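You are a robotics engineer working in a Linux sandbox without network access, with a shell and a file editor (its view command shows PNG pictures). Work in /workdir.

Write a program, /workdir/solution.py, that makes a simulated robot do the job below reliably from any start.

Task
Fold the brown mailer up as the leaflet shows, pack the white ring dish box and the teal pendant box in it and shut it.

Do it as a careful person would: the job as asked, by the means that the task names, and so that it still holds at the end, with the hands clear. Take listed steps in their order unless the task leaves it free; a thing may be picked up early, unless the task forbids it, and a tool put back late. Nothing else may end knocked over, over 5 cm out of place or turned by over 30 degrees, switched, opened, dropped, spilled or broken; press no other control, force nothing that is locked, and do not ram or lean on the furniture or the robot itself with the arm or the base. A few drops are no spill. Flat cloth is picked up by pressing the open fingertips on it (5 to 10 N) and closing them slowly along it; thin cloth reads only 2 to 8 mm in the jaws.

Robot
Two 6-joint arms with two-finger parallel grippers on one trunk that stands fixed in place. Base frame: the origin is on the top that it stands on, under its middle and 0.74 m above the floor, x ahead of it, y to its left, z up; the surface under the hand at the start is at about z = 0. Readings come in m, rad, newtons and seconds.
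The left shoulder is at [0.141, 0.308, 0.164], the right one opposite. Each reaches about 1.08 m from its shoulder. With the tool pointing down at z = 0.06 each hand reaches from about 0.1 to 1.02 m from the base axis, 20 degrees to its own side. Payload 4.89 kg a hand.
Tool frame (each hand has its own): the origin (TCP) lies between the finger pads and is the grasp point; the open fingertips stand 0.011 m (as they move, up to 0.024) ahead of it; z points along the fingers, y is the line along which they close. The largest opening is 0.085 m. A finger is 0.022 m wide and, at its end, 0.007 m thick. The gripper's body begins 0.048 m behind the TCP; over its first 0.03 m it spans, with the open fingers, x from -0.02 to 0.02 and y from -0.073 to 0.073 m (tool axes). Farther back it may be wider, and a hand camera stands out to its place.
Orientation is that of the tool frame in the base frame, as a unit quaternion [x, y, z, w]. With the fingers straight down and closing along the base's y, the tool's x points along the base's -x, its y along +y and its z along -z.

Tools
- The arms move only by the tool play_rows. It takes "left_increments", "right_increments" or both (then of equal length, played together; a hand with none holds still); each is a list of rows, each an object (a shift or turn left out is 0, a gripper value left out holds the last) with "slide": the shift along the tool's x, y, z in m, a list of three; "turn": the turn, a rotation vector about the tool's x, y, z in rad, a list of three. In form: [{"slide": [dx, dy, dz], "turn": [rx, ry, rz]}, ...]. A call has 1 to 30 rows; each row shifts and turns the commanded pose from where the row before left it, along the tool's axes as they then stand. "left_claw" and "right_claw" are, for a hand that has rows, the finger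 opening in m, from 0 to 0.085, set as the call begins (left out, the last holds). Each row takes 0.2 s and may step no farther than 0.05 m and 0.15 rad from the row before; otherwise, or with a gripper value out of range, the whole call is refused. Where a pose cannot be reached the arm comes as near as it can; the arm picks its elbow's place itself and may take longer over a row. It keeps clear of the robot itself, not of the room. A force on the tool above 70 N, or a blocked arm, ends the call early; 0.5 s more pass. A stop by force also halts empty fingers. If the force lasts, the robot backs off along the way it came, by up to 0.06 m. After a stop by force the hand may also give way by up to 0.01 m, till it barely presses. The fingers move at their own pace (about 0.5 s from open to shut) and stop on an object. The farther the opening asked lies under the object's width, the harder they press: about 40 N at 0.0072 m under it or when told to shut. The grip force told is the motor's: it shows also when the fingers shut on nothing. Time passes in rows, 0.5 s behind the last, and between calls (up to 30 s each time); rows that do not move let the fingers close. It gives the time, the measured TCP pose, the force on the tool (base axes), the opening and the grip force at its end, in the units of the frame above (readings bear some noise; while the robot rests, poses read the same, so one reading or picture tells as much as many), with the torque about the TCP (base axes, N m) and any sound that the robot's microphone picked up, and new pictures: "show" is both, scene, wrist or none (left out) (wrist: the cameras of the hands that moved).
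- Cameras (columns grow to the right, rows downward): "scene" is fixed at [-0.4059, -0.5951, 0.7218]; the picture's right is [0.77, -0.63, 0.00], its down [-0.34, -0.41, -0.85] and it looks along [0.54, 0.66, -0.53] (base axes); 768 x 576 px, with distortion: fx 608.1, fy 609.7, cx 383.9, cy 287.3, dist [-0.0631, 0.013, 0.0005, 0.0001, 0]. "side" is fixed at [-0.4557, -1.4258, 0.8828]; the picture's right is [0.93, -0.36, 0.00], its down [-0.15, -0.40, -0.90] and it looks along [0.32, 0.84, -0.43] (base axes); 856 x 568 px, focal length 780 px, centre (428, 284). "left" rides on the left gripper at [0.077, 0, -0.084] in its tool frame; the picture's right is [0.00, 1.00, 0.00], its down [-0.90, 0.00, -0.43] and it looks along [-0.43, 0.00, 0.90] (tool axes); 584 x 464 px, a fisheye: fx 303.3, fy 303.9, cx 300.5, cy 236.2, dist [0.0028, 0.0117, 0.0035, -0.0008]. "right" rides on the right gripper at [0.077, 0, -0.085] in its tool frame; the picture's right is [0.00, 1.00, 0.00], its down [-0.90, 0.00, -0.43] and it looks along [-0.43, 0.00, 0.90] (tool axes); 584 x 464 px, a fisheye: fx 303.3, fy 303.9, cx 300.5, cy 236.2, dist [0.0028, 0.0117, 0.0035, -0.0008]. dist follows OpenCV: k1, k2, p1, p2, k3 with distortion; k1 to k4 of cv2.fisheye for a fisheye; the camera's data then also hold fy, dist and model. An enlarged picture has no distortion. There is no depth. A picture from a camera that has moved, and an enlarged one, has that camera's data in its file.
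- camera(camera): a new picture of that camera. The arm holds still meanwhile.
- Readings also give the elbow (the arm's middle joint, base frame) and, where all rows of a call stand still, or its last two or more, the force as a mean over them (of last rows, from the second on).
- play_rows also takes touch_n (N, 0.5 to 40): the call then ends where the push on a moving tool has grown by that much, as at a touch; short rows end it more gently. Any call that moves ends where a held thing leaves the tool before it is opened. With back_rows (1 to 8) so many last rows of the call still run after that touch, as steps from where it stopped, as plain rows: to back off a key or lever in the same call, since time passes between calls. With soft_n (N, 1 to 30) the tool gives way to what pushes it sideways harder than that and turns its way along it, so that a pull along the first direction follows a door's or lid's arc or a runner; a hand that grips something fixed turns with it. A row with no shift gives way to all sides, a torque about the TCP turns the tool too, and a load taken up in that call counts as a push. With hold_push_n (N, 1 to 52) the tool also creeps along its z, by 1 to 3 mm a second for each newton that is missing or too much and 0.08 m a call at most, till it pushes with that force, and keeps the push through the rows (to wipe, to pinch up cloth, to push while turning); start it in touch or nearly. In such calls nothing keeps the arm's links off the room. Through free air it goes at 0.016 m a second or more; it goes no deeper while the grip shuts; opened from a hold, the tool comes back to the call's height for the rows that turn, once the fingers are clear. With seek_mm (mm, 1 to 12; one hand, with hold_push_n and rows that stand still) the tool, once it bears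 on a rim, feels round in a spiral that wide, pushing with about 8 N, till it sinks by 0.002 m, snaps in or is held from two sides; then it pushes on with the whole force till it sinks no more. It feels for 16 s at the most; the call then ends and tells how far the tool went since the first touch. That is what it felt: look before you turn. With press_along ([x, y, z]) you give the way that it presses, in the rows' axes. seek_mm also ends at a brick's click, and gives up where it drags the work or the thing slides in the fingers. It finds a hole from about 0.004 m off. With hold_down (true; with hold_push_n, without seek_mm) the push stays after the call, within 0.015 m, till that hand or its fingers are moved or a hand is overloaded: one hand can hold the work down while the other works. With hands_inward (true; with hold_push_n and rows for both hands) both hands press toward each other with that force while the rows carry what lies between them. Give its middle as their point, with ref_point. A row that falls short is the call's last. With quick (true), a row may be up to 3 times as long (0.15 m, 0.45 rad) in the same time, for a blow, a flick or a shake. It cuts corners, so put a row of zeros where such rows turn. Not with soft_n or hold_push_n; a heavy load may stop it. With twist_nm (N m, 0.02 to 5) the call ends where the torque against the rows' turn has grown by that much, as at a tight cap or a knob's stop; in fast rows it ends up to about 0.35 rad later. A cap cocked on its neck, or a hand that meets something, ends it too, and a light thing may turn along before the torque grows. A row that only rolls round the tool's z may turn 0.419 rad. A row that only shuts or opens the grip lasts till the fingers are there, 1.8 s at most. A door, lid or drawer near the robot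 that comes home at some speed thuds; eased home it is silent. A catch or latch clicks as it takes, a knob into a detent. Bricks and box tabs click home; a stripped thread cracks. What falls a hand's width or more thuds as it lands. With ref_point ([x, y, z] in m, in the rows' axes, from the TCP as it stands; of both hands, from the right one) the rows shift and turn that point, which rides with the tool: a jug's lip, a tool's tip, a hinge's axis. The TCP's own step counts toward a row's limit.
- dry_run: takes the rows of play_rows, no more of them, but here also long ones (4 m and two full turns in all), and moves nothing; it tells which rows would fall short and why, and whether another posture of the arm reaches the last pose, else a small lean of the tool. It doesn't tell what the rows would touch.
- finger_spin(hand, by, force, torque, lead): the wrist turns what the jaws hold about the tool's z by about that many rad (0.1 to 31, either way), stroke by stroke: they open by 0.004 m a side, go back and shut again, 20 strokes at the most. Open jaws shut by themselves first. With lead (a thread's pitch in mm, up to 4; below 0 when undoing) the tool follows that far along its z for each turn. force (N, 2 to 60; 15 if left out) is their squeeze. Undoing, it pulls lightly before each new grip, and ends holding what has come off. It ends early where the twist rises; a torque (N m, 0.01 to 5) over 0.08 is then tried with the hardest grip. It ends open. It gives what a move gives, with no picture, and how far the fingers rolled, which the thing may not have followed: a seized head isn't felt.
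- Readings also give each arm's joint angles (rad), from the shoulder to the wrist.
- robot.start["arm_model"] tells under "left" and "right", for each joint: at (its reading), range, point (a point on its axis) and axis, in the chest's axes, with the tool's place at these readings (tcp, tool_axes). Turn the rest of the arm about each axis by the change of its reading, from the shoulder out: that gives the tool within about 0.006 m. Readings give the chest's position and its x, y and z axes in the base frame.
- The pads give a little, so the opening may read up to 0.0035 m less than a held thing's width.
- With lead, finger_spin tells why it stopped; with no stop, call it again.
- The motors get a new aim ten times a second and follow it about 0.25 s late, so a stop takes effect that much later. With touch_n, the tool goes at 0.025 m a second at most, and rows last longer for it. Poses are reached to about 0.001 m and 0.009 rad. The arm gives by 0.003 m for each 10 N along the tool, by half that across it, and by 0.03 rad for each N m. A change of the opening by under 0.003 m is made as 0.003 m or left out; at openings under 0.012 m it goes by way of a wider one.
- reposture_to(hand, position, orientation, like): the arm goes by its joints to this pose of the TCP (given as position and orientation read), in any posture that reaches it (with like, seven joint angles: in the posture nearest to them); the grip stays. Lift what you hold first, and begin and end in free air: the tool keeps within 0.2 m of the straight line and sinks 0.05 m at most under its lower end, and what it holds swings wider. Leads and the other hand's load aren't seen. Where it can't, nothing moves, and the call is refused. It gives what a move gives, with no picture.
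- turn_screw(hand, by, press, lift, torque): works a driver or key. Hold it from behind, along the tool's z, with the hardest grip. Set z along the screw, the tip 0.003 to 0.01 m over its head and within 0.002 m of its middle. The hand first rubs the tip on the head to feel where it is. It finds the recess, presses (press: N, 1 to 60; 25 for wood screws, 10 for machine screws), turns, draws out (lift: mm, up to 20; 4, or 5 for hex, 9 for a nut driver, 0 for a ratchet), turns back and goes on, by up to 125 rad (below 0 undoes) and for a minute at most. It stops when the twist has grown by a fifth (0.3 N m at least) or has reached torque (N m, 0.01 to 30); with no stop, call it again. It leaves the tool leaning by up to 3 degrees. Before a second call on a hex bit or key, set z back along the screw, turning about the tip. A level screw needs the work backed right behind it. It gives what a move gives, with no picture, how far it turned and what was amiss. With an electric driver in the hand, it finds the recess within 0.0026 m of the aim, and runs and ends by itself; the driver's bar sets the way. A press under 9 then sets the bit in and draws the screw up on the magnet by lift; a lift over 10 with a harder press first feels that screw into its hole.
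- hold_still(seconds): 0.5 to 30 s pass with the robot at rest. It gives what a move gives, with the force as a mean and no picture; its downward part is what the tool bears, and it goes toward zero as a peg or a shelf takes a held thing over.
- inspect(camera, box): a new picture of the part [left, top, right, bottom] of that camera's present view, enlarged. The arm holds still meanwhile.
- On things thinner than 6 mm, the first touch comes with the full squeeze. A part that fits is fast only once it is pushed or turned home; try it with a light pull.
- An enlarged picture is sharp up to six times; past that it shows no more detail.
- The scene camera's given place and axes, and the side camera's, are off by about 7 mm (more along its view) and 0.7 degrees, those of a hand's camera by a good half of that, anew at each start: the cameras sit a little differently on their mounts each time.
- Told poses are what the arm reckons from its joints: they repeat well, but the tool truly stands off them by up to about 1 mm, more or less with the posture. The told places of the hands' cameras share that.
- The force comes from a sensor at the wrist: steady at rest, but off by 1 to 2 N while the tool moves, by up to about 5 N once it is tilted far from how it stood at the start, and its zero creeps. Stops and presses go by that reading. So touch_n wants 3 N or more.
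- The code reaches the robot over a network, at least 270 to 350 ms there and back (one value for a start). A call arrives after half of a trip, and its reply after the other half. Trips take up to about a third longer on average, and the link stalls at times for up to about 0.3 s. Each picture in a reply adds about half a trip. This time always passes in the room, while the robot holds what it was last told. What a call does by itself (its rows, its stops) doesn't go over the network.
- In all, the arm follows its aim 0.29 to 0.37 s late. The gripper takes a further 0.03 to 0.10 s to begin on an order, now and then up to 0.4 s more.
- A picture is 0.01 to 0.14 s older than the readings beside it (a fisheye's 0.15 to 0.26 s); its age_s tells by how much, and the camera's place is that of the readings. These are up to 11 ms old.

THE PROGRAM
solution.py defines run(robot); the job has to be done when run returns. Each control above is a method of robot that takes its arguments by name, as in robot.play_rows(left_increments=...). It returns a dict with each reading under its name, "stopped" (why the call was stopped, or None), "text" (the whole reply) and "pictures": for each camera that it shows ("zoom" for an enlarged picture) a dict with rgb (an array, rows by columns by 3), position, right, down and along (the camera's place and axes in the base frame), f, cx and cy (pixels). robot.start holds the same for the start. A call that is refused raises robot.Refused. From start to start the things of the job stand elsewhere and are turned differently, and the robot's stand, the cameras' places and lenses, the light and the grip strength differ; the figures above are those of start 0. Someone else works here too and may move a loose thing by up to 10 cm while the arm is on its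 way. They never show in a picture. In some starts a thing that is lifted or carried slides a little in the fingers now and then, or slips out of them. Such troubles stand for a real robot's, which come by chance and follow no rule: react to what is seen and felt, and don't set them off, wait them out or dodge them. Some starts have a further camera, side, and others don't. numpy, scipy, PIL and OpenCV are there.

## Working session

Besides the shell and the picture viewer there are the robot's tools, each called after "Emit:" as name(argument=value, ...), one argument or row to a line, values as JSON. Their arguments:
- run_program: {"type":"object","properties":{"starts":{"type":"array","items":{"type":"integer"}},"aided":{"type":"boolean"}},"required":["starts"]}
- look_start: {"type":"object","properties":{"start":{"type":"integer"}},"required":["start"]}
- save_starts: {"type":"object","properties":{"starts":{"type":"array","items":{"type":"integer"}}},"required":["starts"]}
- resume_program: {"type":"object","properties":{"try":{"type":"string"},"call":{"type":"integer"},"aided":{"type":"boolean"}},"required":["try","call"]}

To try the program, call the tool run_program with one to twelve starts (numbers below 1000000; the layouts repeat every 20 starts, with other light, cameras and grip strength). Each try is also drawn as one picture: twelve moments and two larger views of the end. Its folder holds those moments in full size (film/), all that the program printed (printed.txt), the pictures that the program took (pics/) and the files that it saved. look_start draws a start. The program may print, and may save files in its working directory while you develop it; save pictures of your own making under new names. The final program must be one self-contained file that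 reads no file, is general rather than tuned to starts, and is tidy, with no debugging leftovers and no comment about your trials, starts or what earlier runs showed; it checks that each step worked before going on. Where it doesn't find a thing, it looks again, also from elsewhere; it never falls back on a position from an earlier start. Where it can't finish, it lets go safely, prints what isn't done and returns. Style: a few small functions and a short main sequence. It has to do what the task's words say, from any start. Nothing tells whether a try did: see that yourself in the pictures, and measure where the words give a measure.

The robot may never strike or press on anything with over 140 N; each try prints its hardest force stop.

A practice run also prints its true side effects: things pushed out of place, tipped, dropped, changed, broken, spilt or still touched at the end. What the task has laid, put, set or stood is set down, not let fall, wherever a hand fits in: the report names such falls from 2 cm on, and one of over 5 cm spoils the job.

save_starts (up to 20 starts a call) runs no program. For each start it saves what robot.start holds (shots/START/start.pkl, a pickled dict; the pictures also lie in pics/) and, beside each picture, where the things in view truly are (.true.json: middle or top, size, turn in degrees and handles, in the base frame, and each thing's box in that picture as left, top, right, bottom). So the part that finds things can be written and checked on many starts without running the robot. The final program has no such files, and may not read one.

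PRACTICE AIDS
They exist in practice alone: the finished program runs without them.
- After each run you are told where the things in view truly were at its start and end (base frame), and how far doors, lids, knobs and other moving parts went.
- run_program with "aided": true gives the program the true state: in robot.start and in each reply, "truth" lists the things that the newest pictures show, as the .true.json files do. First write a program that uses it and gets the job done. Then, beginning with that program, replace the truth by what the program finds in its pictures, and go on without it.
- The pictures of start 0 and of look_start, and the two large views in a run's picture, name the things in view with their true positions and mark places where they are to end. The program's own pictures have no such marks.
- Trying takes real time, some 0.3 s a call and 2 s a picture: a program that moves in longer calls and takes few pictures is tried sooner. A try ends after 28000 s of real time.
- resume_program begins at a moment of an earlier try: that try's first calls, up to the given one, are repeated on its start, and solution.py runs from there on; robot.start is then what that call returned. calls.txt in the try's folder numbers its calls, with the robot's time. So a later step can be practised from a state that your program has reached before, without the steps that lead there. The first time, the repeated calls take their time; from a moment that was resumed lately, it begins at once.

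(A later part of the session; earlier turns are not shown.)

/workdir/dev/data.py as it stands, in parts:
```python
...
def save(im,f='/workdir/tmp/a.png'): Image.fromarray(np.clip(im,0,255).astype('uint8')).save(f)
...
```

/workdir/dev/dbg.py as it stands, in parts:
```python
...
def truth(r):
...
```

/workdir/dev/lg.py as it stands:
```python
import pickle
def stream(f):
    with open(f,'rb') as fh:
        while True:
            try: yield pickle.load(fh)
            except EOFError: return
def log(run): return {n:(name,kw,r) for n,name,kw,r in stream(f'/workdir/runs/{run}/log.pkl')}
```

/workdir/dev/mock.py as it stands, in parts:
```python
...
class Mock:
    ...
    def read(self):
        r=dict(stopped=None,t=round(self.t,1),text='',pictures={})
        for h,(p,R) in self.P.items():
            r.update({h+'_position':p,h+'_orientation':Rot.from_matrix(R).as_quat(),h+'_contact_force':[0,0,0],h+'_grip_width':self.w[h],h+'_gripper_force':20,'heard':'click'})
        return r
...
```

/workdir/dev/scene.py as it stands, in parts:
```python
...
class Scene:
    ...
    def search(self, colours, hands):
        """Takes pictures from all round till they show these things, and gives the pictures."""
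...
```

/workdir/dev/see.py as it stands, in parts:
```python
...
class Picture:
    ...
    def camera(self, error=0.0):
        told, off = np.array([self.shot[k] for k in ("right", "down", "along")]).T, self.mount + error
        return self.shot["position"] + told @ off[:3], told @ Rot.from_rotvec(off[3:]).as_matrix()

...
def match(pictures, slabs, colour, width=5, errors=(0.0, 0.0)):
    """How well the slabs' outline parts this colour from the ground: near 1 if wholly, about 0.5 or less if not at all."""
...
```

```bash
cd /workdir && cat dev/rp.py; cat mk; sed -n 95,157p runs/053_start151/calls.txt | cut -c1-170; ls runs/053_start151/pics | grep png | tail -14
```

```text
"""Replays a logged run into solution.py and checks that it makes the same calls."""
import sys,glob,json,runpy,time,numpy as np
from PIL import Image
from lg import *
def flat(kw): return {k:np.array([r['slide']+r['turn'] for r in v]) if 'incr' in k else v for k,v in kw.items()}
class R:
    class Refused(Exception): pass
    def __init__(s,run):
        s.L=log(run); s.n=0; s.pics=[f for f in sorted(glob.glob(f'/workdir/runs/{run}/pics/*t.png')) if '/000_' not in f]; s.worst=0
        st=pickle.load(open(f'/workdir/runs/{run}/stage_survey.pkl','rb'))
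        from scipy.spatial.transform import Rotation as Rot
        s.start={k:v for h,(p,M) in st['aim'].items() for k,v in ((h+'_position',p),(h+'_orientation',Rot.from_matrix(M).as_quat()),(h+'_grip_width',.085))}
    def __getattr__(s,name):
        def call(**kw):
            s.n+=1; nm,k0,r=s.L[s.n]; a,b=flat(kw),flat(k0)
            assert nm==name and a.keys()==b.keys(),(s.n,nm,name,a.keys(),b.keys())
            for k in a:
                if isinstance(a[k],str): assert a[k]==b[k]
                else:
                    assert np.shape(a[k])==np.shape(b[k]),(s.n,k,np.shape(a[k]),np.shape(b[k]))
                    s.worst=max(s.worst,np.abs(a[k]-b[k]).max()); assert s.worst<1e-3,(s.n,k,s.worst)
            if name=='camera':
                f=s.pics.pop(0); p={k:(np.array(v) if isinstance(v,list) else v) for k,v in json.load(open(f[:-4]+'.json')).items()}
                r={**r,'pictures':{kw['camera']:{**p,'rgb':np.array(Image.open(f).convert('RGB'))}}}
            return r
        return call
for run in sys.argv[1:]:
    t0=time.time(); r=R(run); runpy.run_path('/workdir/solution.py')['run'](r); print(run,r.n,'of',len(r.L),'worst',r.worst,'cpu',round(time.time()-t0),flush=True)
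#!/usr/bin/env python3
"""mk [-r try stage] [-o] [-u stage] [-f] [extra files] -> solution.py   (-o truth overrides looks, -f final: no harness)"""
import sys, pickle, os, py_compile, base64
os.chdir('/workdir')
a = sys.argv[1:]
def opt(k, n):
    if k not in a: return None
    i = a.index(k); v = a[i + 1:i + 1 + n]; del a[i:i + 1 + n]; return v or True
r, o, u, f = opt('-r', 2), opt('-o', 0), opt('-u', 1), opt('-f', 0)
src = "".join(open(f'dev/{n}.py').read() for n in ['motion', 'card', 'room', 'see', 'scene', 'steps'] + a)
if not f:
    res = None
    if r:
        raw = open(f'runs/{r[0]}/stage_{r[1]}.pkl', 'rb').read()
        res = dict(stage=r[1], n=pickle.loads(raw)['n'], state=base64.b64encode(raw).decode()); print('resume at call', res['n'])
    src += f"\nRESUME, OVERRIDE, UNTIL = {res!r}, {bool(o)}, {u and u[0]!r}\n" + open('dev/dbg.py').read()
open('solution.py', 'w').write(src)
py_compile.compile('solution.py', doraise=True)
95 221.6 s play_rows
96 223.2 s play_rows
97 224.8 s play_rows
98 228.1 s play_rows
99 229.4 s play_rows
100 237.5 s play_rows
101 238.8 s play_rows
102 244.5 s play_rows
103 251.7 s play_rows
104 253.4 s play_rows
105 253.7 s camera
106 255.4 s play_rows
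107 257.5 s play_rows
108 260.1 s play_rows
109 262.1 s play_rows
110 263.8 s play_rows
111 267.2 s play_rows
112 267.4 s camera
113 270.5 s play_rows
114 275.4 s play_rows
115 296.2 s hold_still
116 298.3 s play_rows
117 300.4 s play_rows
118 300.7 s camera
119 304.7 s play_rows
120 308.8 s play_rows
121 329.6 s hold_still
122 331.7 s play_rows
123 335.1 s play_rows
124 335.3 s camera
125 338.2 s play_rows
126 339.9 s play_rows
127 341.4 s play_rows
128 344.7 s play_rows
129 345.0 s camera
130 347.3 s play_rows
131 351.8 s play_rows
132 356.6 s hold_still
133 359.3 s play_rows
134 361.0 s play_rows
135 361.3 s camera
136 363.7 s play_rows
137 368.2 s play_rows
138 373.0 s hold_still
139 375.7 s play_rows
140 377.6 s play_rows
141 377.9 s camera
142 380.2 s play_rows
143 384.7 s play_rows
144 389.5 s hold_still
145 392.2 s play_rows
146 393.9 s play_rows
147 394.2 s camera
148 396.5 s play_rows
149 401.0 s play_rows
150 405.8 s hold_still
151 408.5 s play_rows
152 410.4 s play_rows
153 410.6 s camera
154 416.6 s play_rows
155 416.9 s camera
156 419.3 s play_rows
157 422.9 s play_rows
074_right.png
094_left.png
103_left.png
104_right.png
132_left.png
140_right.png
148_right.png
155_right.png
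160_left.png
167_left.png
174_left.png
181_left.png
188_left.png
190_left.png
```

```bash
cd /workdir && ls dev | tr '\n' ' '; echo; cat dev/data.py | head -90; cat dev/harness.py 2>/dev/null | head -120
```

```text
base.py cam.py card.py cl.py data.py dbg.py e1.py e10.py e11.py e12.py e13.py e2.py e3.py e4.py e5.py e6.py e7.py e8.py e9.py ed.py good051 good053 kin.py lay.py layouts.pkl lg.py m1.py m2.py m3.py m4.py m5.py m6.py mock.py motion.py old p1.py p2.py p3.py p4.py q1.py q10.py q11.py q2.py q3.py q4.py q5.py q6.py q7.py q8.py q9.py room.py rp.py scene.py see.py steps.py steps_v1.py t1.py t2.py t3.py t4.py tri.sh util.py 
import sys; sys.path.insert(0,'/workdir/dev')
from m1 import *
import json, glob, os
def load(f):
    f=f.replace('.png','')
    p=json.load(open(f+'.json')); p={k:(np.array(v) if isinstance(v,list) else v) for k,v in p.items()}
    p['rgb']=np.array(Image.open(f+'.png').convert('RGB')); p['hand']=f.split('_')[-1]; p['file']=f; return p
def save(im,f='/workdir/tmp/a.png'): Image.fromarray(np.clip(im,0,255).astype('uint8')).save(f)
def tile(ims,cols):
    ims=list(ims)+[ims[0]*0]*(-len(ims)%cols)
    return np.vstack([np.hstack(ims[i:i+cols]) for i in range(0,len(ims),cols)])
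exec(open('/workdir/dev/old/dbg.py').read().split('class Spy')[0].replace('def note','def _note'))
LONG={'F':'front','B':'back','L':'lid','T':'tuck',**{a+k:n+m for a,m in (('r','+'),('l','-')) for k,n in (('fe','front ear'),('be','back ear'),('lw','wing'),('ow','outer'),('wt','top'),('iw','inner'))}}
def moment(run,n):
    log=pickle.load(open(f'/workdir/runs/{run}/log.pkl','rb')); T={}
    for k in sorted(log):
        if k<=n: T.update(truth(log[k]['r']))
    r=log[n]['r']; shots=[]
    for h in HANDS:
        R=Rot.from_quat(r[h+'_orientation']).as_matrix(); c=r[h+'_position']+R@[0.077,0,-0.0845]
        fs=[(np.linalg.norm(json.load(open(f))['position']-c),f) for f in glob.glob(f'/workdir/runs/{run}/pics/*_{h}.json')]
        if fs and min(fs)[0]<0.002: shots.append(load(min(fs)[1][:-5]))
    return shots,np.array([T['M'][0],T['M'][1],T['M'][3]]),{LONG[k]:v for k,v in T.items() if k in LONG}
from lg import *
def looks(run,kind='measure'):
    out=[d for d in stream(f'/workdir/runs/{run}/looks.pkl') if d['kind']==kind]
    for d in out:
        d['sight']=S=Sight(); S.mounts,S.sureness=d['mounts'],d['sureness']
        d['shots']=[(h,{**s,'rgb':cv2.imdecode(s['rgb'],1)}) for h,s in d['shots']]
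    return out
def pics(d): return [d['sight'].picture(h,s) for h,s in d['shots']]
def overlay(p,slabs,k=2,col=(255,255,0),im=None):
    im=cv2.resize(p.shot['rgb'],None,fx=k,fy=k,interpolation=cv2.INTER_CUBIC) if im is None else im
    for s in slabs:
        for q in (p.project(s[:,0])+.5)*k-.5: cv2.circle(im,tuple(int(round(x)) for x in np.clip(q,-99,9999)),0,col,-1)
    return im
def rows_of(run,n):
    L=log(run); r=[L[k][2] for k in range(n-1,0,-1) if k in L and 'left_position' in L[k][2]][0]
    P={h:(np.array(r[h+'_position']),Rot.from_quat(r[h+'_orientation']).as_matrix()) for h in HANDS}; W={h:L[n][1].get(h+'_claw',r[h+'_grip_width']) for h in HANDS}
    out=[dict(P)]; hs=[h for h in HANDS if h+'_increments' in L[n][1]]
    for i in range(len(L[n][1][hs[0]+'_increments'])):
        for h in hs:
            p,R=P[h]; row=L[n][1][h+'_increments'][i]; P[h]=p+R@row['slide'],R@Rot.from_rotvec(row['turn']).as_matrix()
        out.append(dict(P))
    r=L[n][2]
    return out,W,{h:(np.array(r[h+'_position']),Rot.from_quat(r[h+'_orientation']).as_matrix()) for h in HANDS}
def stage(run,name): return pickle.load(open(f'/workdir/runs/{run}/stage_{name}.pkl','rb'))
def redo(d):
    P=pics(d); sc=Scene(type('A',(),{'obstacles':{}})); sc.sight=d['sight']; sc.places=dict(d['places']); sc.angles=dict(d['angles'])
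    return P,sc,sc.measure(P,d['loose'])
def classes(p):
    im=np.zeros(p.table.shape+(3,),'uint8')
    im[p.table]=(90,70,160)
    for c,col in (('card',(200,140,60)),('white',(230,230,230)),('teal',(0,200,180))): im[p.shows[c]]=col
    return im
```

```bash
cd /workdir && ls runs | grep -E "start(11|31|51|71|91|111|131|151)$"; python - <<'E'
from PIL import Image
import glob
fs=[f'runs/053_start151/pics/{n}.png' for n in ('132_left','140_right','148_right')]
import os
g=sorted(glob.glob('runs/053_start158/pics/*t.png'))
print([os.path.basename(x) for x in g][10:32])
E
./mk -u fold_sides; sed -n 1,200p dev/dbg.py; cat dev/lg.py
```

```text
046_start71
051_start111
053_start151
['026_right.png', '029_right.png', '036_right.png', '038_right.png', '047_right.png', '051_right.png', '054_right.png', '062_right.png', '072_left.png', '073_right.png', '093_left.png', '104_left.png', '105_right.png', '123_left.png', '132_left.png', '133_right.png', '154_left.png', '161_right.png', '169_right.png', '176_right.png', '181_left.png', '188_left.png']


import pickle, time, traceback, base64, copy
np.set_printoptions(precision=3, suppress=True, linewidth=200)

def note(*a):
    with open("notes.txt", "a") as f:
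        print(*a, file=f)

SHORT = {"front wall": "F", "back wall": "B", "lid": "L", "tuck flap": "T"}
LONG = {'F':'front','B':'back','L':'lid','T':'tuck',**{a+k:n+m for a,m in (('r','+'),('l','-')) for k,n in (('fe','front ear'),('be','back ear'),('lw','wing'),('ow','outer'),('wt','top'),('iw','inner'))}}
def truth(r):
    out = {}
    for t in r.get("truth") or []:
        n = t["name"].replace("brown mailer ", "")
        if "now" in t:
            out[SHORT.get(n) or "".join(w[0] for w in n.split())] = t["now"]
        elif n == "brown mailer":
            out["M"] = (*t["centre"], t["yaw"], t.get("tilt"))
        elif n.startswith(("white", "teal")):
            out[n.split()[0]] = (*t["centre"], t["yaw"], t.get("tilt"))
    return out

def where():
    st = [f for f in traceback.extract_stack() if f.filename == traceback.extract_stack()[-1].filename and f.name not in
          ("where", "call", "go", "move", "push", "travel", "wait", "shoot", "look", "<listcomp>", "<genexpr>", "attempt", "run", "staged", "spy_measure", "spy_find", "spy_holds", "keep", "check", "rest")]
    return f"{st[-1].name}:{st[-1].lineno}" if st else "?"

class Spy:
    """Logs every call."""
    def __init__(self, robot, n0=0):
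        self._r, self.start, self.Refused, self.n, self.T, self.said = robot, robot.start, robot.Refused, n0, truth(robot.start), {}
        self.fresh = {}
    def __getattr__(self, name):
        def call(**kw):
            r = getattr(self._r, name)(**kw)
            self.n += 1
            self.T.update(truth(r))
            self.fresh = {**(self.fresh if name == "camera" else {}), **truth(r)}
            new = {k: v for k, v in self.T.items() if (self.said.get(k) != v if isinstance(v, tuple) else abs(self.said.get(k, 0) - v) > 2)}
            self.said.update(new)
            s = " ".join(f"{k}={v}".replace(" ", "") for k, v in sorted(new.items()))
            if name != "camera":
                f = lambda h: f"{h[0].upper() if h + '_increments' in kw else h[0]}{np.round(r[h + '_contact_force']).astype(int).tolist()}w{1000 * r[h + '_grip_width']:.1f}".replace(" ", "")
                extra = [f"{k}:{str(v)[:110]}" for k, v in r.items() if (k in ("stopped", "heard") or "reach" in k) and v]
                note(f"#{self.n} {where()} t={r['t']}", f("left"), f("right"), s, *extra)
            elif s:
                note(f"#{self.n} cam", s)
            with open("log.pkl", "ab") as fh: pickle.dump((self.n, name, kw, {k: v for k, v in r.items() if k != "pictures"}), fh)
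            return r
        return call

def keep(kind, scene, pictures, **more):
    shots = [(p.hand, {**p.shot, "rgb": cv2.imencode(".png", np.uint8(p.shot["rgb"]))[1]}) for p in pictures]
    with open("looks.pkl", "ab") as fh:
        pickle.dump(dict(kind=kind, n=scene.arms.robot.n, where=where(), shots=shots, places=scene.places, angles=scene.angles, mounts=scene.sight.mounts, sureness=scene.sight.sureness,
                         T=scene.arms.robot.fresh, hands={h: (scene.arms.pose(h), scene.arms.width(h)) for h in HANDS}, **more), fh)

_measure, _find, _run = Scene.measure, Scene.find, run
def spy_measure(self, pictures, loose):
    keep("measure", self, pictures, loose=list(loose))
    ok, T = _measure(self, pictures, loose), self.arms.robot.fresh
    if "M" in T:
        M = np.array(T["M"])[[0, 1, 3]]
        e = self.places["card"] - M
        note("   LOOK", where(), ok, np.round([1000 * e[0], 1000 * e[1], wrap(e[2])], 1), *[f"{k}:{self.angles.get(n, 0):.0f}/{T[k]:.0f}" for k, n in LONG.items() if k in T and (n in loose and len(loose) < 6 or abs(self.angles.get(n, 0) - T[k]) > 5)])
        if OVERRIDE and (not ok or np.hypot(*e[:2]) > .004 or abs(wrap(e[2])) > 2 or any(abs(self.angles.get(n, 0) - T[k]) > (15 if k in "T" or n not in loose else 7) for k, n in LONG.items() if k in T)):
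            note("   OVERRIDDEN")
            self.expect({"base": T["M"][4], **{n: T[k] for k, n in LONG.items() if k in T}}, M)
            return True
    else:
        note("   LOOK", where(), ok, self.places["card"], *[f"{k}:{self.angles.get(n, 0):.0f}" for k, n in LONG.items() if n in loose or k in "BFLT"])
    return ok
def spy_find(self, colour, pictures, *a, **k):
    if colour == "card" or len(pictures) < 10: keep("find", self, pictures, colour=colour)
    ok, T = _find(self, colour, pictures, *a, **k), self.arms.robot.T
    note("   FIND", where(), colour, ok, self.places.get(colour), T.get(colour, T.get("M")))
    return ok
def spy_holds(self, hand, colour, floor, _holds=Scene.holds):
    pictures = self.shoot(hand); keep("holds", self, pictures, colour=colour, floor=floor)
    self.shoot = lambda h: pictures
    ok = _holds(self, hand, colour, floor); del self.shoot
    note("   HOLDS", colour, ok, self.arms.robot.T.get(colour))
    return ok
def match(pictures, slabs, colour, *a, _match=match, **k):
    m = _match(pictures, slabs, colour, *a, **k)
    if m < 0.85 or traceback.extract_stack()[-2].name == "pick_up": note("   match", colour, round(m, 2))
    return m
Scene.measure, Scene.find, Scene.holds = spy_measure, spy_find, spy_holds

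def stage(step):
    def staged(arms, scene):
        global RESUME
        if "held" in vars(type(arms.robot._r)): arms.robot._r.scene = scene
        if RESUME:
            if step.__name__ != RESUME["stage"]: return
            st = pickle.loads(base64.b64decode(RESUME["state"])); RESUME = None
            arms.aim, arms.obstacles = st["aim"], st["obstacles"]
            arms.robot.T = {**st["T"], **arms.robot.T} if arms.robot.T else {}
            vars(scene).update(st["scene"]); vars(scene.sight).update(st["sight"])
            scene.leaflet = Frame(*scene.leaflet)
            scene.table = np.unpackbits(scene.table, count=GRID[..., 0].size).reshape(GRID.shape[:2]) > 0
        sc = {k: v for k, v in vars(scene).items() if k not in ("arms", "sight")}
        if sc["table"] is not None: sc["table"], sc["leaflet"] = np.packbits(sc["table"]), sc["leaflet"].place
        pickle.dump(dict(n=arms.robot.n, aim=arms.aim, obstacles=arms.obstacles, scene=sc, sight=vars(scene.sight), T=arms.robot.T), open(f"stage_{step.__name__}.pkl", "wb"))
        note("== STAGE", step.__name__, arms.robot.n)
        try:
            step(arms, scene)
        except Exception as e:
            note("FAILED", repr(e), [f"{f.name}:{f.lineno}" for f in traceback.extract_tb(e.__traceback__) if f.name not in ("attempt", "<genexpr>")][1:])
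            raise Failed(repr(e)[:80])
        if step.__name__ == UNTIL: raise Failed("until")
    staged.__doc__ = step.__name__[:6]
    return staged
STEPS = tuple(map(stage, STEPS))

def run(robot):
    _run(Spy(robot, RESUME["n"] if RESUME else 0))
import pickle
def stream(f):
    with open(f,'rb') as fh:
        while True:
            try: yield pickle.load(fh)
            except EOFError: return
def log(run): return {n:(name,kw,r) for n,name,kw,r in stream(f'/workdir/runs/{run}/log.pkl')}
```

Emit:
run_program(
  starts=[151],
  aided=true,
)

```text
start 151: the program ran to its end; ended at 559 s after 219 calls; force stops 0; side effects: none; picture: runs/054_start151/film.png
truly, at the start (base frame, m): brown mailer middle [0.062, 0.203, 0.002], turned -81.0 degrees; white ring dish box middle [0.254, -0.11, 0.01], turned -175.0 degrees; brown mailer inside top [0.066, 0.204, 0.003], turned -81.0 degrees; teal pendant box middle [0.198, -0.328, 0.009], turned 79.0 degrees; mailer leaflet middle [0.496, 0.142, 0.133], turned -75.0 degrees; brown mailer tuck flap middle [0.302, 0.242, 0.002], turned to -0.0 degrees (shut 90.0, open 0.0)
truly, at the end (base frame, m): brown mailer middle [0.215, 0.0, 0.002], turned -90.0 degrees; white ring dish box middle [0.485, -0.159, 0.01], turned -90.0 degrees; brown mailer inside top [0.219, 0.0, 0.003], turned -90.0 degrees; teal pendant box middle [0.34, -0.4, 0.009], turned -90.0 degrees; brown mailer tuck flap middle [0.268, 0.0, 0.192], turned to 12.7 degrees (shut 90.0, open 0.0); brown mailer left lid wing middle [0.271, 0.1, 0.115], turned to 1.2 degrees (shut 90.0, open 0.0); brown mailer right lid wing middle [0.27, -0.099, 0.115], turned to 0.3 degrees (shut 90.0, open 0.0); brown mailer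 lid middle [0.271, 0.0, 0.114], turned to -1.3 degrees (shut 90.0, open 0.0); brown mailer left wall top middle [0.215, 0.086, 0.064], turned to 88.9 degrees (shut 90.0, open 0.0); brown mailer right wall top middle [0.215, -0.085, 0.063], turned to 92.9 degrees (shut 90.0, open 0.0); brown mailer left inner wall middle [0.215, 0.082, 0.033], turned to 90.4 degrees (shut 90.0, open 0.0); brown mailer left outer wall middle [0.215, 0.089, 0.033], turned to 89.5 degrees (shut 90.0, open 0.0); brown mailer left front ear middle [0.186, 0.086, 0.031], turned to 89.4 degrees (shut 90.0, open 0.0); brown mailer left back ear middle [0.245, 0.085, 0.031], turned to 89.4 degrees (shut 90.0, open 0.0); brown mailer right back ear middle [0.245, -0.085, 0.031], turned to 89.5 degrees (shut 90.0, open 0.0); brown mailer front wall middle [0.162, 0.001, 0.032], turned to 89.0 degrees (shut 90.0, open 0.0)
truly, parts that move: brown mailer tuck flap turns from 90 (shut) to 0 (open) degrees: -0 at the start, -9.6 to 83.9 on the way, 12.7 at the end; brown mailer right lid wing turns from 90 (shut) to 0 (open) degrees: 0 at the start, 0 to 0.5 on the way, 0.3 at the end; brown mailer lid turns from 90 (shut) to 0 (open) degrees: -0 at the start, -1.4 to 6.7 on the way, -1.3 at the end; brown mailer right back ear turns from 90 (shut) to 0 (open) degrees: 0 at the start, -16.4 to 157.9 on the way, 89.5 at the end; brown mailer back wall turns from 90 (shut) to 0 (open) degrees: -0 at the start, -0.2 to 143.5 on the way, 89 at the end; brown mailer left lid wing turns from 90 (shut) to 0 (open) degrees: 0 at the start, 0 to 1.4 on the way, 1.2 at the end; brown mailer right outer wall turns from 90 (shut) to 0 (open) degrees: -0 at the start, -0.4 to 90.3 on the way, 89.6 at the end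; brown mailer right wall top turns from 90 (shut) to 0 (open) degrees: 0 at the start, 0 to 99.3 on the way, 92.9 at the end
Stopped: until. Not done: fold_s; fold_w; pack_b; shut_m.
```

```bash
cd /workdir && grep -nE "raise_lid|tow_blank|drag:|crease_back|fold_back|STAGE|fold_front" runs/054_start151/notes.txt | cut -c1-200; ls runs/054_start151/pics | grep png | sed -n 20,34p | tr '\n' ' '; diff <(cut -d' ' -f1,2,4 runs/053_start151/calls.txt | head -118) <(cut -d' ' -f1,2,4 runs/054_start151/calls.txt | head -118) | head -40
```

```text
1:== STAGE survey 0
19:== STAGE clear_boxes 24
47:== STAGE bring_blank 51
96:   LOOK crease_back_wall:1053 True [ 1.4  0.1 -0.3] B:28/28 L:1/2 T:48/48
103:   LOOK crease_back_wall:1061 True [ 0.1 -2.8  0. ] B:45/46 L:2/1 T:16/17
104:== STAGE fold_walls 109
107:#112 fold_back_wall:1126 t=301.7 l[-2,-1,33]w86.1 r[2,0,7]w0.0 B=143.5 lbe=-16.4 rbe=-16.4
110:   LOOK fold_back_wall:1128 True [-0.3 -2.4 -0.2] B:84/85 L:2/1 T:16/16 rbe:0/-5 lbe:0/-6
113:#118 fold_front_wall:1141 t=334.7 l[0,-2,33]w86.1 r[-4,0,6]w0.0 M=(0.212,-0.118,0.002,-90.0,0) rfe=-9.1
116:   LOOK fold_front_wall:1143 True [ 0.9 -2.5  0.2] F:85/85 rbe:0/-5 lbe:0/-6
117:== STAGE fold_sides 121
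064_right.png 074_left.png 075_right.png 094_left.png 103_left.png 104_right.png 129_left.png 137_right.png 144_right.png 151_right.png 156_left.png 163_left.png 170_left.png 174_left.png 179_left.png 5,118c5,118
< 5 10.0 play_rows
< 6 10.3 camera
< 7 13.8 play_rows
< 8 14.1 camera
< 9 18.4 play_rows
< 10 18.7 camera
< 11 21.3 play_rows
< 12 21.6 camera
< 13 25.9 play_rows
< 14 27.1 play_rows
< 15 27.3 camera
< 16 30.2 play_rows
< 17 30.5 camera
< 18 34.0 play_rows
< 19 34.2 camera
< 20 38.5 play_rows
< 21 38.8 camera
< 22 41.5 play_rows
< 23 41.8 camera
< 24 46.3 play_rows
< 25 56.7 play_rows
< 26 63.8 play_rows
< 27 64.8 play_rows
< 28 65.1 camera
< 29 68.6 play_rows
< 30 68.9 camera
< 31 71.2 play_rows
< 32 72.4 play_rows
< 33 76.1 play_rows
< 34 77.6 play_rows
< 35 78.9 play_rows
< 36 80.2 play_rows
< 37 80.5 camera
< 38 84.2 play_rows
< 39 88.0 play_rows
< 40 88.3 camera
< 41 91.8 play_rows
< 42 92.0 camera
< 43 94.5 play_rows
```

```bash
cd /workdir && sed -n 68,112p runs/054_start151/notes.txt | cut -c1-200; paste <(sed -n 78,114p runs/053_start151/calls.txt | awk '{printf "%s %.1f %s\n",$1,$2-p,$4; p=$2}') <(sed -n 78,114p runs/054_start151/calls.txt | awk '{printf "%s %.1f %s\n",$1,$2-p,$4; p=$2}'); python - <<'E'
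from PIL import Image
fs=[f'runs/053_start151/pics/{n}.png' for n in ('132_left','140_right','148_right')]+[f'runs/054_start151/pics/{n}.png' for n in ('129_left','137_right','144_right')]
W,H=584,464
im=Image.new('RGB',(3*W,2*H))
for i,f in enumerate(fs): im.paste(Image.open(f),((i%3)*W,(i//3)*H))
im.save('tmp/t151.png')
E
```

```text
   LOOK drag_blank:1026 True [ 1.2 -2.3 -0.5] F:45/46
#74 _play:153 t=187.4 L[0,0,0]w49.5 r[0,0,0]w0.0 
#75 _play:153 t=188.9 L[1,0,-1]w49.5 r[0,0,0]w0.0 
#76 _play:153 t=190.1 l[1,0,-1]w49.5 R[0,0,1]w0.0 
#77 _play:153 t=197.1 L[-1,1,1]w0.0 r[0,1,0]w0.0 
#78 _play:153 t=204.3 l[0,1,1]w0.0 R[0,0,1]w50.4 
#79 _play:153 t=205.4 l[0,1,0]w0.0 R[0,0,1]w50.4 
   LOOK pinch_flap:989 True [ 0.5 -0.7 -0.3]
#82 _play:153 t=207.6 L[0,0,1]w0.0 R[0,0,1]w50.4 
#83 _play:153 t=209.3 L[-3,8,33]w0.0 r[0,0,0]w50.4 
#84 _play:153 t=210.4 L[-4,10,45]w0.0 r[0,0,1]w50.4 
#85 _play:153 t=212.7 l[-4,9,45]w0.0 R[11,-7,4]w51.9 
#86 _play:153 t=213.8 l[-5,9,45]w0.0 R[18,-9,3]w52.8 
#87 _play:153 t=217.3 l[-5,10,46]w0.0 R[10,-9,10]w52.5 T=49.8
#88 _play:153 t=218.8 l[-4,10,46]w0.0 R[0,0,1]w50.4 T=21.1
#89 _play:153 t=220.1 l[-5,10,46]w0.0 R[1,1,0]w50.4 
#90 _play:153 t=222.8 l[-5,10,46]w0.0 R[4,-2,3]w50.7 T=58.9
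#91 _play:153 t=224.3 l[-5,10,46]w0.0 R[4,-3,1]w2.7 T=83.9
#92 _play:153 t=227.7 L[1,0,0]w0.0 r[0,0,2]w2.7 M=(0.083,0.156,0.002,-118.0,0)
#93 _play:153 t=229.2 l[0,0,0]w0.0 R[-1,0,2]w2.7 M=(0.143,0.155,0.002,-118.0,0)
#94 _play:153 t=230.9 L[0,0,0]w0.0 r[-1,0,2]w2.7 
#95 _play:153 t=232.4 L[-2,5,20]w0.0 r[0,0,1]w2.7 
#96 _play:153 t=235.7 l[-1,4,20]w0.0 R[-2,-2,-3]w2.7 B=53.1 L=6.7 M=(0.144,0.155,0.002,-118.0,0) T=31.4
#97 _play:153 t=237.0 L[0,0,0]w0.0 r[0,0,1]w2.7 B=30.0 L=3.1 M=(0.121,0.168,0.014,-118.0,13) T=45.5
#98 _play:153 t=244.0 L[0,0,0]w0.0 r[0,0,1]w2.7 
#99 _play:153 t=249.7 l[1,0,0]w0.0 R[-1,0,1]w2.7 B=27.8 M=(0.205,-0.115,0.014,-90.0,14) T=47.6
#100 _play:153 t=256.8 L[1,0,-1]w85.2 r[0,1,1]w2.7 M=(0.205,-0.116,0.014,-90.0,14)
#101 _play:153 t=258.5 L[0,0,-1]w85.2 r[0,1,1]w2.7 
   LOOK crease_back_wall:1053 True [ 1.4  0.1 -0.3] B:28/28 L:1/2 T:48/48
#103 _play:153 t=260.6 L[1,1,1]w85.2 r[-1,0,-1]w2.7 B=33.5 M=(0.207,-0.116,0.015,-90.0,9) low=-5.3 lwt=2.3
#104 _play:153 t=262.7 L[-2,-2,32]w85.5 r[-2,2,-4]w2.7 B=44.1 M=(0.21,-0.116,0.018,-90.0,0) T=43.0 liw=2.1 low=-16.2 lwt=15.7
#105 _play:153 t=265.5 l[-2,-2,33]w85.5 R[1,-2,0]w2.7 B=101.9 L=6.0 M=(0.21,-0.118,0.007,-90.0,0) T=-9.6 low=-4.2 lwt=5.3
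#106 _play:153 t=267.6 l[-2,-2,33]w85.5 R[-5,2,-3]w2.7 B=46.7 L=2.8 M=(0.21,-0.115,0.019,-90.0,0) T=41.1 low=-17.1 lwt=16.7
#107 _play:153 t=269.4 l[-2,-1,33]w85.5 R[0,0,0]w39.9 M=(0.21,-0.118,0.002,-90.0,0) T=16.9 low=-1.4 lwt=2.1
#108 _play:153 t=272.7 l[-2,-1,33]w85.5 R[0,1,1]w0.0 
   LOOK crease_back_wall:1061 True [ 0.1 -2.8  0. ] B:45/46 L:2/1 T:16/17
== STAGE fold_walls 109
#110 _play:153 t=276.1 l[-1,-1,33]w85.5 R[0,0,1]w0.0 
#111 _play:153 t=281.0 l[-2,-1,34]w85.5 R[-4,0,16]w0.0 B=141.2 lbe=-9.5 rbe=-6.7
#112 fold_back_wall:1126 t=301.7 l[-2,-1,33]w86.1 r[2,0,7]w0.0 B=143.5 lbe=-16.4 rbe=-16.4
#113 _play:153 t=303.8 l[-2,-2,33]w86.1 R[0,0,0]w0.0 B=84.8 lbe=-5.7 rbe=-5.1
#114 _play:153 t=305.9 l[-2,-2,33]w86.1 R[0,0,1]w0.0 
   LOOK fold_back_wall:1128 True [-0.3 -2.4 -0.2] B:84/85 L:2/1 T:16/16 rbe:0/-5 lbe:0/-6
#116 _play:153 t=309.8 l[-2,-2,33]w86.1 R[0,-1,0]w0.0 
#117 _play:153 t=313.9 l[-1,-2,33]w86.1 R[-8,0,7]w0.0 F=139.9 M=(0.211,-0.118,0.002,-90.0,0) lfe=-7.6 rfe=-4.5
78 194.4 play_rows	78 204.3 play_rows
79 1.1 play_rows	79 1.1 play_rows
80 0.3 camera	80 0.3 camera
81 0.5 camera	81 0.5 camera
82 1.5 play_rows	82 1.4 play_rows
83 1.7 play_rows	83 1.7 play_rows
84 1.1 play_rows	84 1.1 play_rows
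85 2.3 play_rows	85 2.3 play_rows
86 1.1 play_rows	86 1.1 play_rows
87 1.1 play_rows	87 3.5 play_rows
88 1.1 play_rows	88 1.5 play_rows
89 3.5 play_rows	89 1.3 play_rows
90 1.5 play_rows	90 2.7 play_rows
91 1.3 play_rows	91 1.5 play_rows
92 2.7 play_rows	92 3.4 play_rows
93 1.5 play_rows	93 1.5 play_rows
94 3.4 play_rows	94 1.7 play_rows
95 1.5 play_rows	95 1.5 play_rows
96 1.6 play_rows	96 3.3 play_rows
97 1.6 play_rows	97 1.3 play_rows
98 3.3 play_rows	98 7.0 play_rows
99 1.3 play_rows	99 5.7 play_rows
100 8.1 play_rows	100 7.1 play_rows
101 1.3 play_rows	101 1.7 play_rows
102 5.7 play_rows	102 0.3 camera
103 7.2 play_rows	103 1.8 play_rows
104 1.7 play_rows	104 2.1 play_rows
105 0.3 camera	105 2.8 play_rows
106 1.7 play_rows	106 2.1 play_rows
107 2.1 play_rows	107 1.8 play_rows
108 2.6 play_rows	108 3.3 play_rows
109 2.0 play_rows	109 0.3 camera
110 1.7 play_rows	110 3.1 play_rows
111 3.4 play_rows	111 4.9 play_rows
112 0.2 camera	112 20.7 hold_still
113 3.1 play_rows	113 2.1 play_rows
114 4.9 play_rows	114 2.1 play_rows
```

View /workdir/tmp/t151.png

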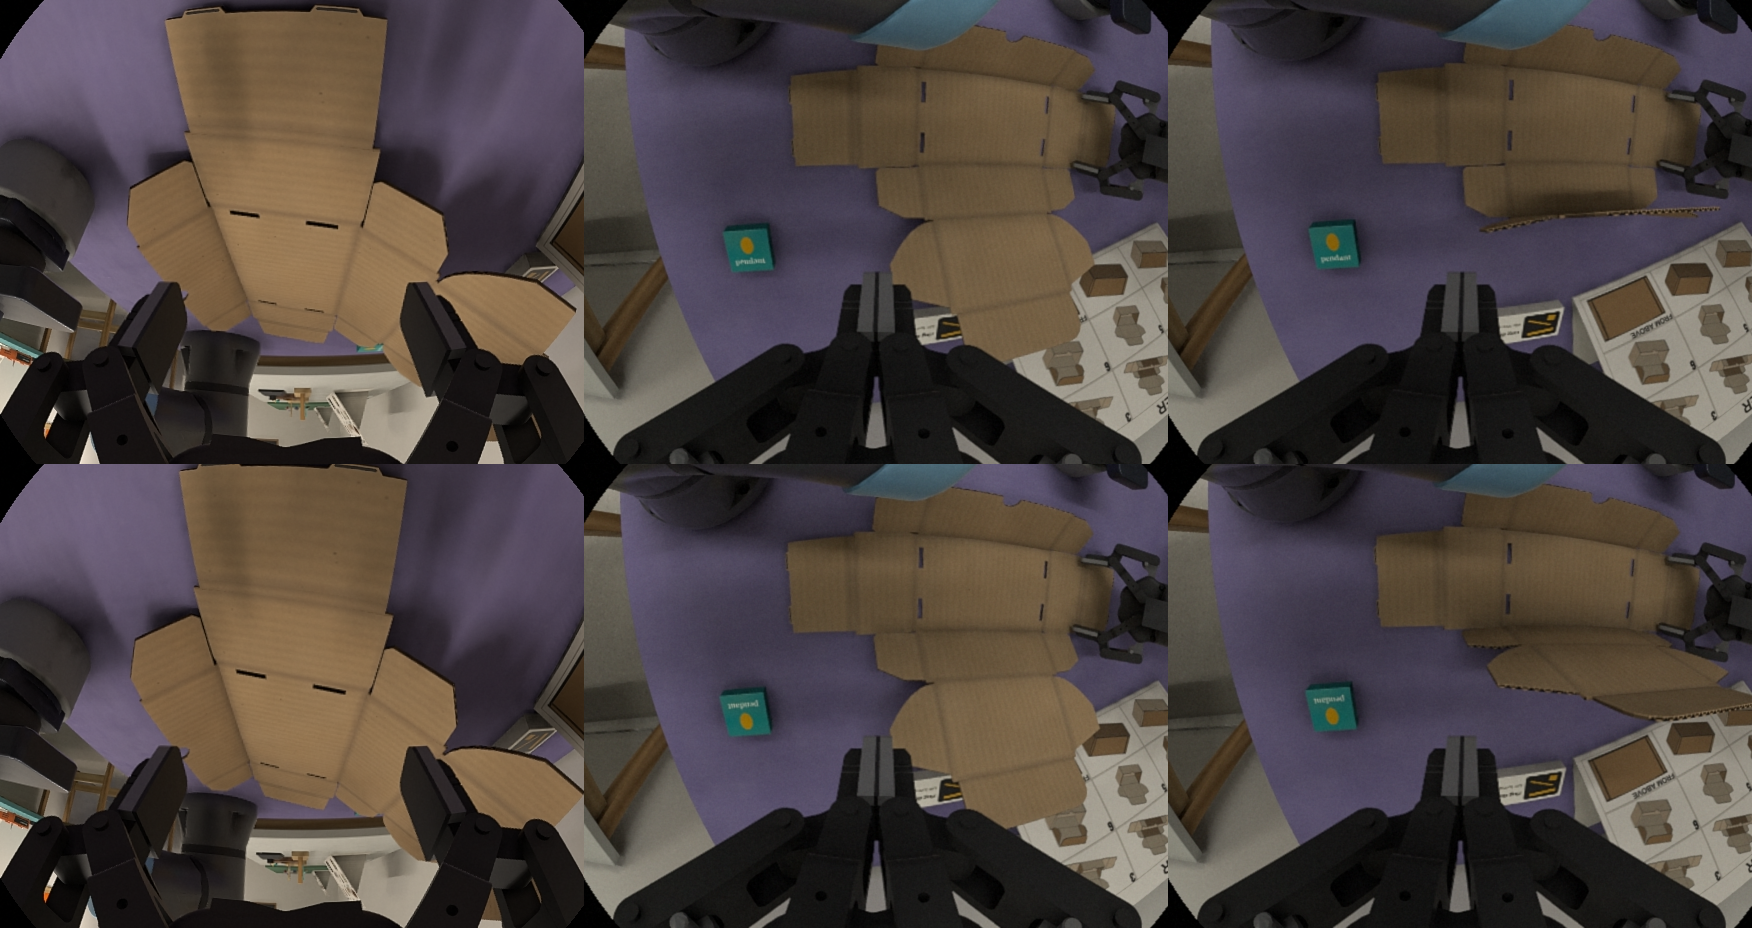

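```bash
cd /workdir && cat > solution.py <<'E'
import numpy as np
def run(robot):
    r=robot.start
    for h in ("left","right"): print(h,np.round(r[h+"_position"],4),np.round(r[h+"_contact_force"]),r[h+"_grip_width"])
    T=list(r.get("truth") or [])
    for c in ("scene","left","right"):
        T+=robot.camera(camera=c).get("truth") or []
    d={t["name"].replace("brown mailer ",""):t.get("now",(t.get("centre"),t.get("yaw"),t.get("tilt"))) for t in T}
    print({k:d.get(k) for k in ("brown mailer","back wall","lid","tuck flap","left outer wall")})
E
```

```text
(no output)
```

Emit:
resume_program(
  try="053_start151",
  call=104,
  aided=true,
)

```text
start 151: the program ran to its end; ended at 255 s after 3 calls; force stops 0; side effects: parcel flap is still touched; picture: runs/055_start151/film.png
truly, at the start (base frame, m): brown mailer middle [0.062, 0.203, 0.002], turned -81.0 degrees; white ring dish box middle [0.254, -0.11, 0.01], turned -175.0 degrees; brown mailer inside top [0.066, 0.204, 0.003], turned -81.0 degrees; teal pendant box middle [0.198, -0.328, 0.009], turned 79.0 degrees; mailer leaflet middle [0.496, 0.142, 0.133], turned -75.0 degrees; brown mailer tuck flap middle [0.302, 0.242, 0.002], turned to -0.0 degrees (shut 90.0, open 0.0)
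truly, at the end (base frame, m): brown mailer middle [0.198, -0.117, 0.012], turned -90.0 degrees; white ring dish box middle [0.484, -0.16, 0.01], turned -90.0 degrees; brown mailer inside top [0.202, -0.117, 0.014], turned -90.0 degrees; teal pendant box middle [0.339, -0.399, 0.009], turned 90.0 degrees; brown mailer tuck flap middle [0.377, -0.117, 0.151], turned to 51.3 degrees (shut 90.0, open 0.0); brown mailer left wall top middle [0.198, 0.037, 0.013], turned to -0.0 degrees (shut 90.0, open 0.0); brown mailer left outer wall middle [0.198, 0.002, 0.012], turned to 0.2 degrees (shut 90.0, open 0.0); brown mailer left back ear middle [0.273, -0.009, 0.04], turned to 1.3 degrees (shut 90.0, open 0.0); brown mailer left inner wall middle [0.198, 0.07, 0.013], turned to -0.0 degrees (shut 90.0, open 0.0); brown mailer lid middle [0.338, -0.117, 0.091], turned to 1.9 degrees (shut 90.0, open 0.0); brown mailer left lid wing middle [0.338, -0.017, 0.092], turned to 1.0 degrees (shut 90.0, open 0.0); brown mailer left front ear middle [0.122, -0.01, 0.02], turned to -0.1 degrees (shut 90.0, open 0.0); brown mailer right lid wing middle [0.339, -0.217, 0.091], turned to 0.4 degrees (shut 90.0, open 0.0); brown mailer back wall middle [0.275, -0.117, 0.04], turned to 27.5 degrees (shut 90.0, open 0.0); brown mailer front wall middle [0.122, -0.118, 0.02], turned to 46.0 degrees (shut 90.0, open 0.0); brown mailer right back ear middle [0.274, -0.225, 0.039], turned to 0.2 degrees (shut 90.0, open 0.0)
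truly, parts that move: brown mailer tuck flap turns from 90 (shut) to 0 (open) degrees: -0 at the start, -0.1 to 83.4 on the way, 51.3 at the end; brown mailer right lid wing turns from 90 (shut) to 0 (open) degrees: 0 at the start, 0 to 0.4 on the way, 0.4 at the end; brown mailer lid turns from 90 (shut) to 0 (open) degrees: -0 at the start, -0.1 to 6.7 on the way, 1.9 at the end; brown mailer right back ear turns from 90 (shut) to 0 (open) degrees: 0 at the start, 0 to 0.2 on the way, 0.2 at the end; brown mailer back wall turns from 90 (shut) to 0 (open) degrees: -0 at the start, -0.1 to 53.6 on the way, 27.5 at the end; brown mailer left lid wing turns from 90 (shut) to 0 (open) degrees: 0 at the start, 0 to 1.1 on the way, 1 at the end; brown mailer right outer wall turns from 90 (shut) to 0 (open) degrees: -0 at the start, -0 to 0.7 on the way, 0.7 at the end; brown mailer right wall top turns from 90 (shut) to 0 (open) degrees: 0 at the start, 0 to 0 on the way, -0 at the end
left [0.2073 0.0293 0.1084] [ 1.  1. -2.] 0.0852
right [ 0.3757 -0.0837  0.1895] [-0.  1.  0.] 0.0027
{'brown mailer': ([0.198, -0.117, 0.012], -90.0, 10), 'back wall': 27.5, 'lid': 1.9, 'tuck flap': 51.3, 'left outer wall': 0.2}
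```

Emit:
resume_program(
  try="053_start151",
  call=108,
  aided=true,
)

```text
start 151: the program ran to its end; ended at 261 s after 3 calls; force stops 0; side effects: parcel flap is still touched; parcel left side is still touched; parcel left roll is still touched; picture: runs/056_start151/film.png
truly, at the start (base frame, m): brown mailer middle [0.062, 0.203, 0.002], turned -81.0 degrees; white ring dish box middle [0.254, -0.11, 0.01], turned -175.0 degrees; brown mailer inside top [0.066, 0.204, 0.003], turned -81.0 degrees; teal pendant box middle [0.198, -0.328, 0.009], turned 79.0 degrees; mailer leaflet middle [0.496, 0.142, 0.133], turned -75.0 degrees; brown mailer tuck flap middle [0.302, 0.242, 0.002], turned to -0.0 degrees (shut 90.0, open 0.0)
truly, at the end (base frame, m): brown mailer middle [0.202, -0.119, 0.002], turned -90.0 degrees; white ring dish box middle [0.484, -0.16, 0.01], turned -90.0 degrees; brown mailer inside top [0.206, -0.119, 0.003], turned -90.0 degrees; teal pendant box middle [0.339, -0.399, 0.009], turned 90.0 degrees; brown mailer left wall top middle [0.201, 0.035, 0.001], turned to 2.3 degrees (shut 90.0, open 0.0); brown mailer left outer wall middle [0.201, 0.0, 0.001], turned to -0.0 degrees (shut 90.0, open 0.0); brown mailer left inner wall middle [0.201, 0.068, 0.003], turned to 1.3 degrees (shut 90.0, open 0.0); brown mailer tuck flap middle [0.218, -0.119, 0.179], turned to -18.0 degrees (shut 90.0, open 0.0); brown mailer left back ear middle [0.26, -0.011, 0.03], turned to 1.3 degrees (shut 90.0, open 0.0); brown mailer left front ear middle [0.128, -0.012, 0.023], turned to -0.1 degrees (shut 90.0, open 0.0); brown mailer left lid wing middle [0.245, -0.019, 0.107], turned to 1.0 degrees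 (shut 90.0, open 0.0); brown mailer lid middle [0.246, -0.119, 0.107], turned to 40.7 degrees (shut 90.0, open 0.0); brown mailer back wall middle [0.262, -0.119, 0.032], turned to 76.7 degrees (shut 90.0, open 0.0); brown mailer front wall middle [0.128, -0.12, 0.024], turned to 46.0 degrees (shut 90.0, open 0.0); brown mailer right lid wing middle [0.246, -0.218, 0.107], turned to 0.4 degrees (shut 90.0, open 0.0); brown mailer right back ear middle [0.262, -0.227, 0.031], turned to 0.2 degrees (shut 90.0, open 0.0)
truly, parts that move: brown mailer tuck flap turns from 90 (shut) to 0 (open) degrees: -0 at the start, -18 to 51.3 on the way, -18 at the end; brown mailer left wall top turns from 90 (shut) to 0 (open) degrees: -0 at the start, -0 to 11.6 on the way, 2.3 at the end; brown mailer left outer wall turns from 90 (shut) to 0 (open) degrees: 0.2 at the start, -11.5 to 0.2 on the way, -0 at the end; brown mailer left back ear turns from 90 (shut) to 0 (open) degrees: 1.3 at the start, 1.3 to 1.3 on the way, 1.3 at the end; brown mailer left inner wall turns from 90 (shut) to 0 (open) degrees: -0 at the start, -0 to 1.6 on the way, 1.3 at the end; brown mailer lid turns from 90 (shut) to 0 (open) degrees: 1.9 at the start, 1.9 to 40.7 on the way, 40.7 at the end; brown mailer left lid wing turns from 90 (shut) to 0 (open) degrees: 1 at the start, 1 to 1 on the way, 1 at the end; brown mailer left front ear turns from 90 (shut) to 0 (open) degrees: -0.1 at the start, -0.1 to -0.1 on the way, -0.1 at the end
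left [0.2    0.0271 0.0164] [ 0. -1. 32.] 0.0855
right [ 0.2116 -0.0851  0.217 ] [ 0. -2.  6.] 0.0033
{'brown mailer': ([0.202, -0.119, 0.002], -90.0, 0), 'back wall': 76.7, 'lid': 40.7, 'tuck flap': -17.9, 'left outer wall': -0.0}
```

```bash
cd /workdir && ./mk -f && cd dev && cat > q12.py <<'E'
from data import *
import re
for run in sorted(glob.glob('/workdir/runs/0[45]*')):
    f=run+'/notes.txt'
    if not os.path.exists(f): continue
    ls=open(f).read().split('\n')
    idx=[i for i,l in enumerate(ls) if 'LOOK' in l and re.search(r' B:2\d/2\d|B:3\d/[23]\d|B:2\d/3\d',l) and 'T:' in l]
    if not idx: continue
    n=int(re.match(r'#(\d+)',[l for l in ls[idx[0]:] if l.startswith('#') and 'cam' not in l][0])[1])
    try: L=log(os.path.basename(run))
    except Exception as e: continue
    T={}; out=[]
    for k in sorted(L):
        if k>n+6: break
        T.update(truth(L[k][2]))
        if k in (n-2,n+1,n+2,n+3,n+6):
            h='right' if 'right_increments' in L[n+2][1] else 'left'
            r=L[k][2]
            F=r.get(h+'_contact_force',(0,0,0))
            out.append(f"x{T['M'][0]*1000:.0f} z{T['M'][2]*1000:2.0f} B{T['B']:.0f} L{T['L']:.0f} T{T['T']:.0f} f{F[0]:.0f},{F[2]:.1f}")
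            if k==n-2: out[-1]+=f" tilt{T['M'][4]} hx{r[h+'_position'][0]*1000:.0f}"
    print(os.path.basename(run)[:3],run.split('start')[1].ljust(3),' | '.join(out))
E
OMP_NUM_THREADS=1 python q12.py
```

```text
042 7   x201 z14 B24 L2 T51 f-0,-0.5 tilt13 hx381 | x205 z17 B39 L4 T46 f-3,-4.5 | x205 z 9 B104 L6 T-12 f2,-2.4 | x205 z16 B50 L3 T38 f-4,-4.2 | x205 z 2 B46 L1 T15 f0,0.0
044 25  x201 z14 B25 L2 T50 f0,0.4 tilt12 hx380 | x204 z17 B40 L4 T46 f-3,-4.0 | x204 z10 B104 L6 T-12 f2,-0.8 | x204 z16 B49 L3 T38 f-4,-2.9 | x205 z 2 B46 L1 T14 f0,0.0
044 27  x201 z13 B24 L2 T51 f1,0.5 tilt13 hx380 | x204 z17 B39 L4 T47 f-2,-3.1 | x204 z 8 B104 L6 T-12 f2,-1.0 | x205 z15 B49 L3 T38 f-3,-2.9 | x205 z 2 B46 L1 T15 f0,0.0
044 30  x203 z14 B24 L2 T50 f0,-0.3 tilt13 hx381 | x208 z17 B40 L4 T45 f-2,-4.3 | x208 z12 B105 L6 T-13 f3,-2.4 | x208 z16 B50 L3 T37 f-4,-3.8 | x208 z 2 B47 L1 T14 f0,0.0
044 35  x201 z15 B24 L3 T51 f0,0.3 tilt13 hx381 | x206 z17 B39 L4 T46 f-3,-3.0 | x206 z 9 B104 L6 T-12 f2,-1.8 | x206 z15 B50 L3 T37 f-4,-2.7 | x206 z 3 B46 L1 T15 f0,0.0
044 38  x201 z13 B24 L2 T51 f0,-0.5 tilt13 hx381 | x205 z17 B39 L4 T47 f-3,-4.1 | x205 z 9 B104 L6 T-12 f2,-1.6 | x205 z15 B49 L3 T38 f-4,-3.4 | x205 z 2 B46 L1 T14 f0,0.0
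044 39  x200 z13 B24 L2 T51 f1,0.6 tilt12 hx380 | x203 z16 B39 L4 T47 f-2,-3.6 | x203 z 8 B103 L7 T-12 f3,1.0 | x203 z15 B49 L3 T38 f-2,-3.4 | x203 z 2 B46 L1 T14 f0,0.0
045 40  x196 z15 B28 L2 T47 f0,0.1 tilt14 hx366 | x201 z19 B44 L4 T43 f-3,-4.2 | x201 z 8 B102 L6 T-10 f2,-1.4 | x201 z19 B47 L3 T40 f-5,-4.6 | x201 z 3 B48 L1 T17 f0,0.0
045 47  x207 z15 B28 L2 T47 f1,-0.3 tilt15 hx375 | x210 z21 B44 L4 T43 f-3,-4.5 | x210 z 9 B102 L6 T-10 f2,-0.5 | x210 z21 B47 L3 T41 f-5,-4.6 | x210 z 3 B45 L1 T17 f0,0.0Traceback (most recent call last):
  File "/workdir/dev/q12.py", line 17, in <module>
    h='right' if 'right_increments' in L[n+2][1] else 'left'
                                       ~^^^^^
KeyError: 114
```

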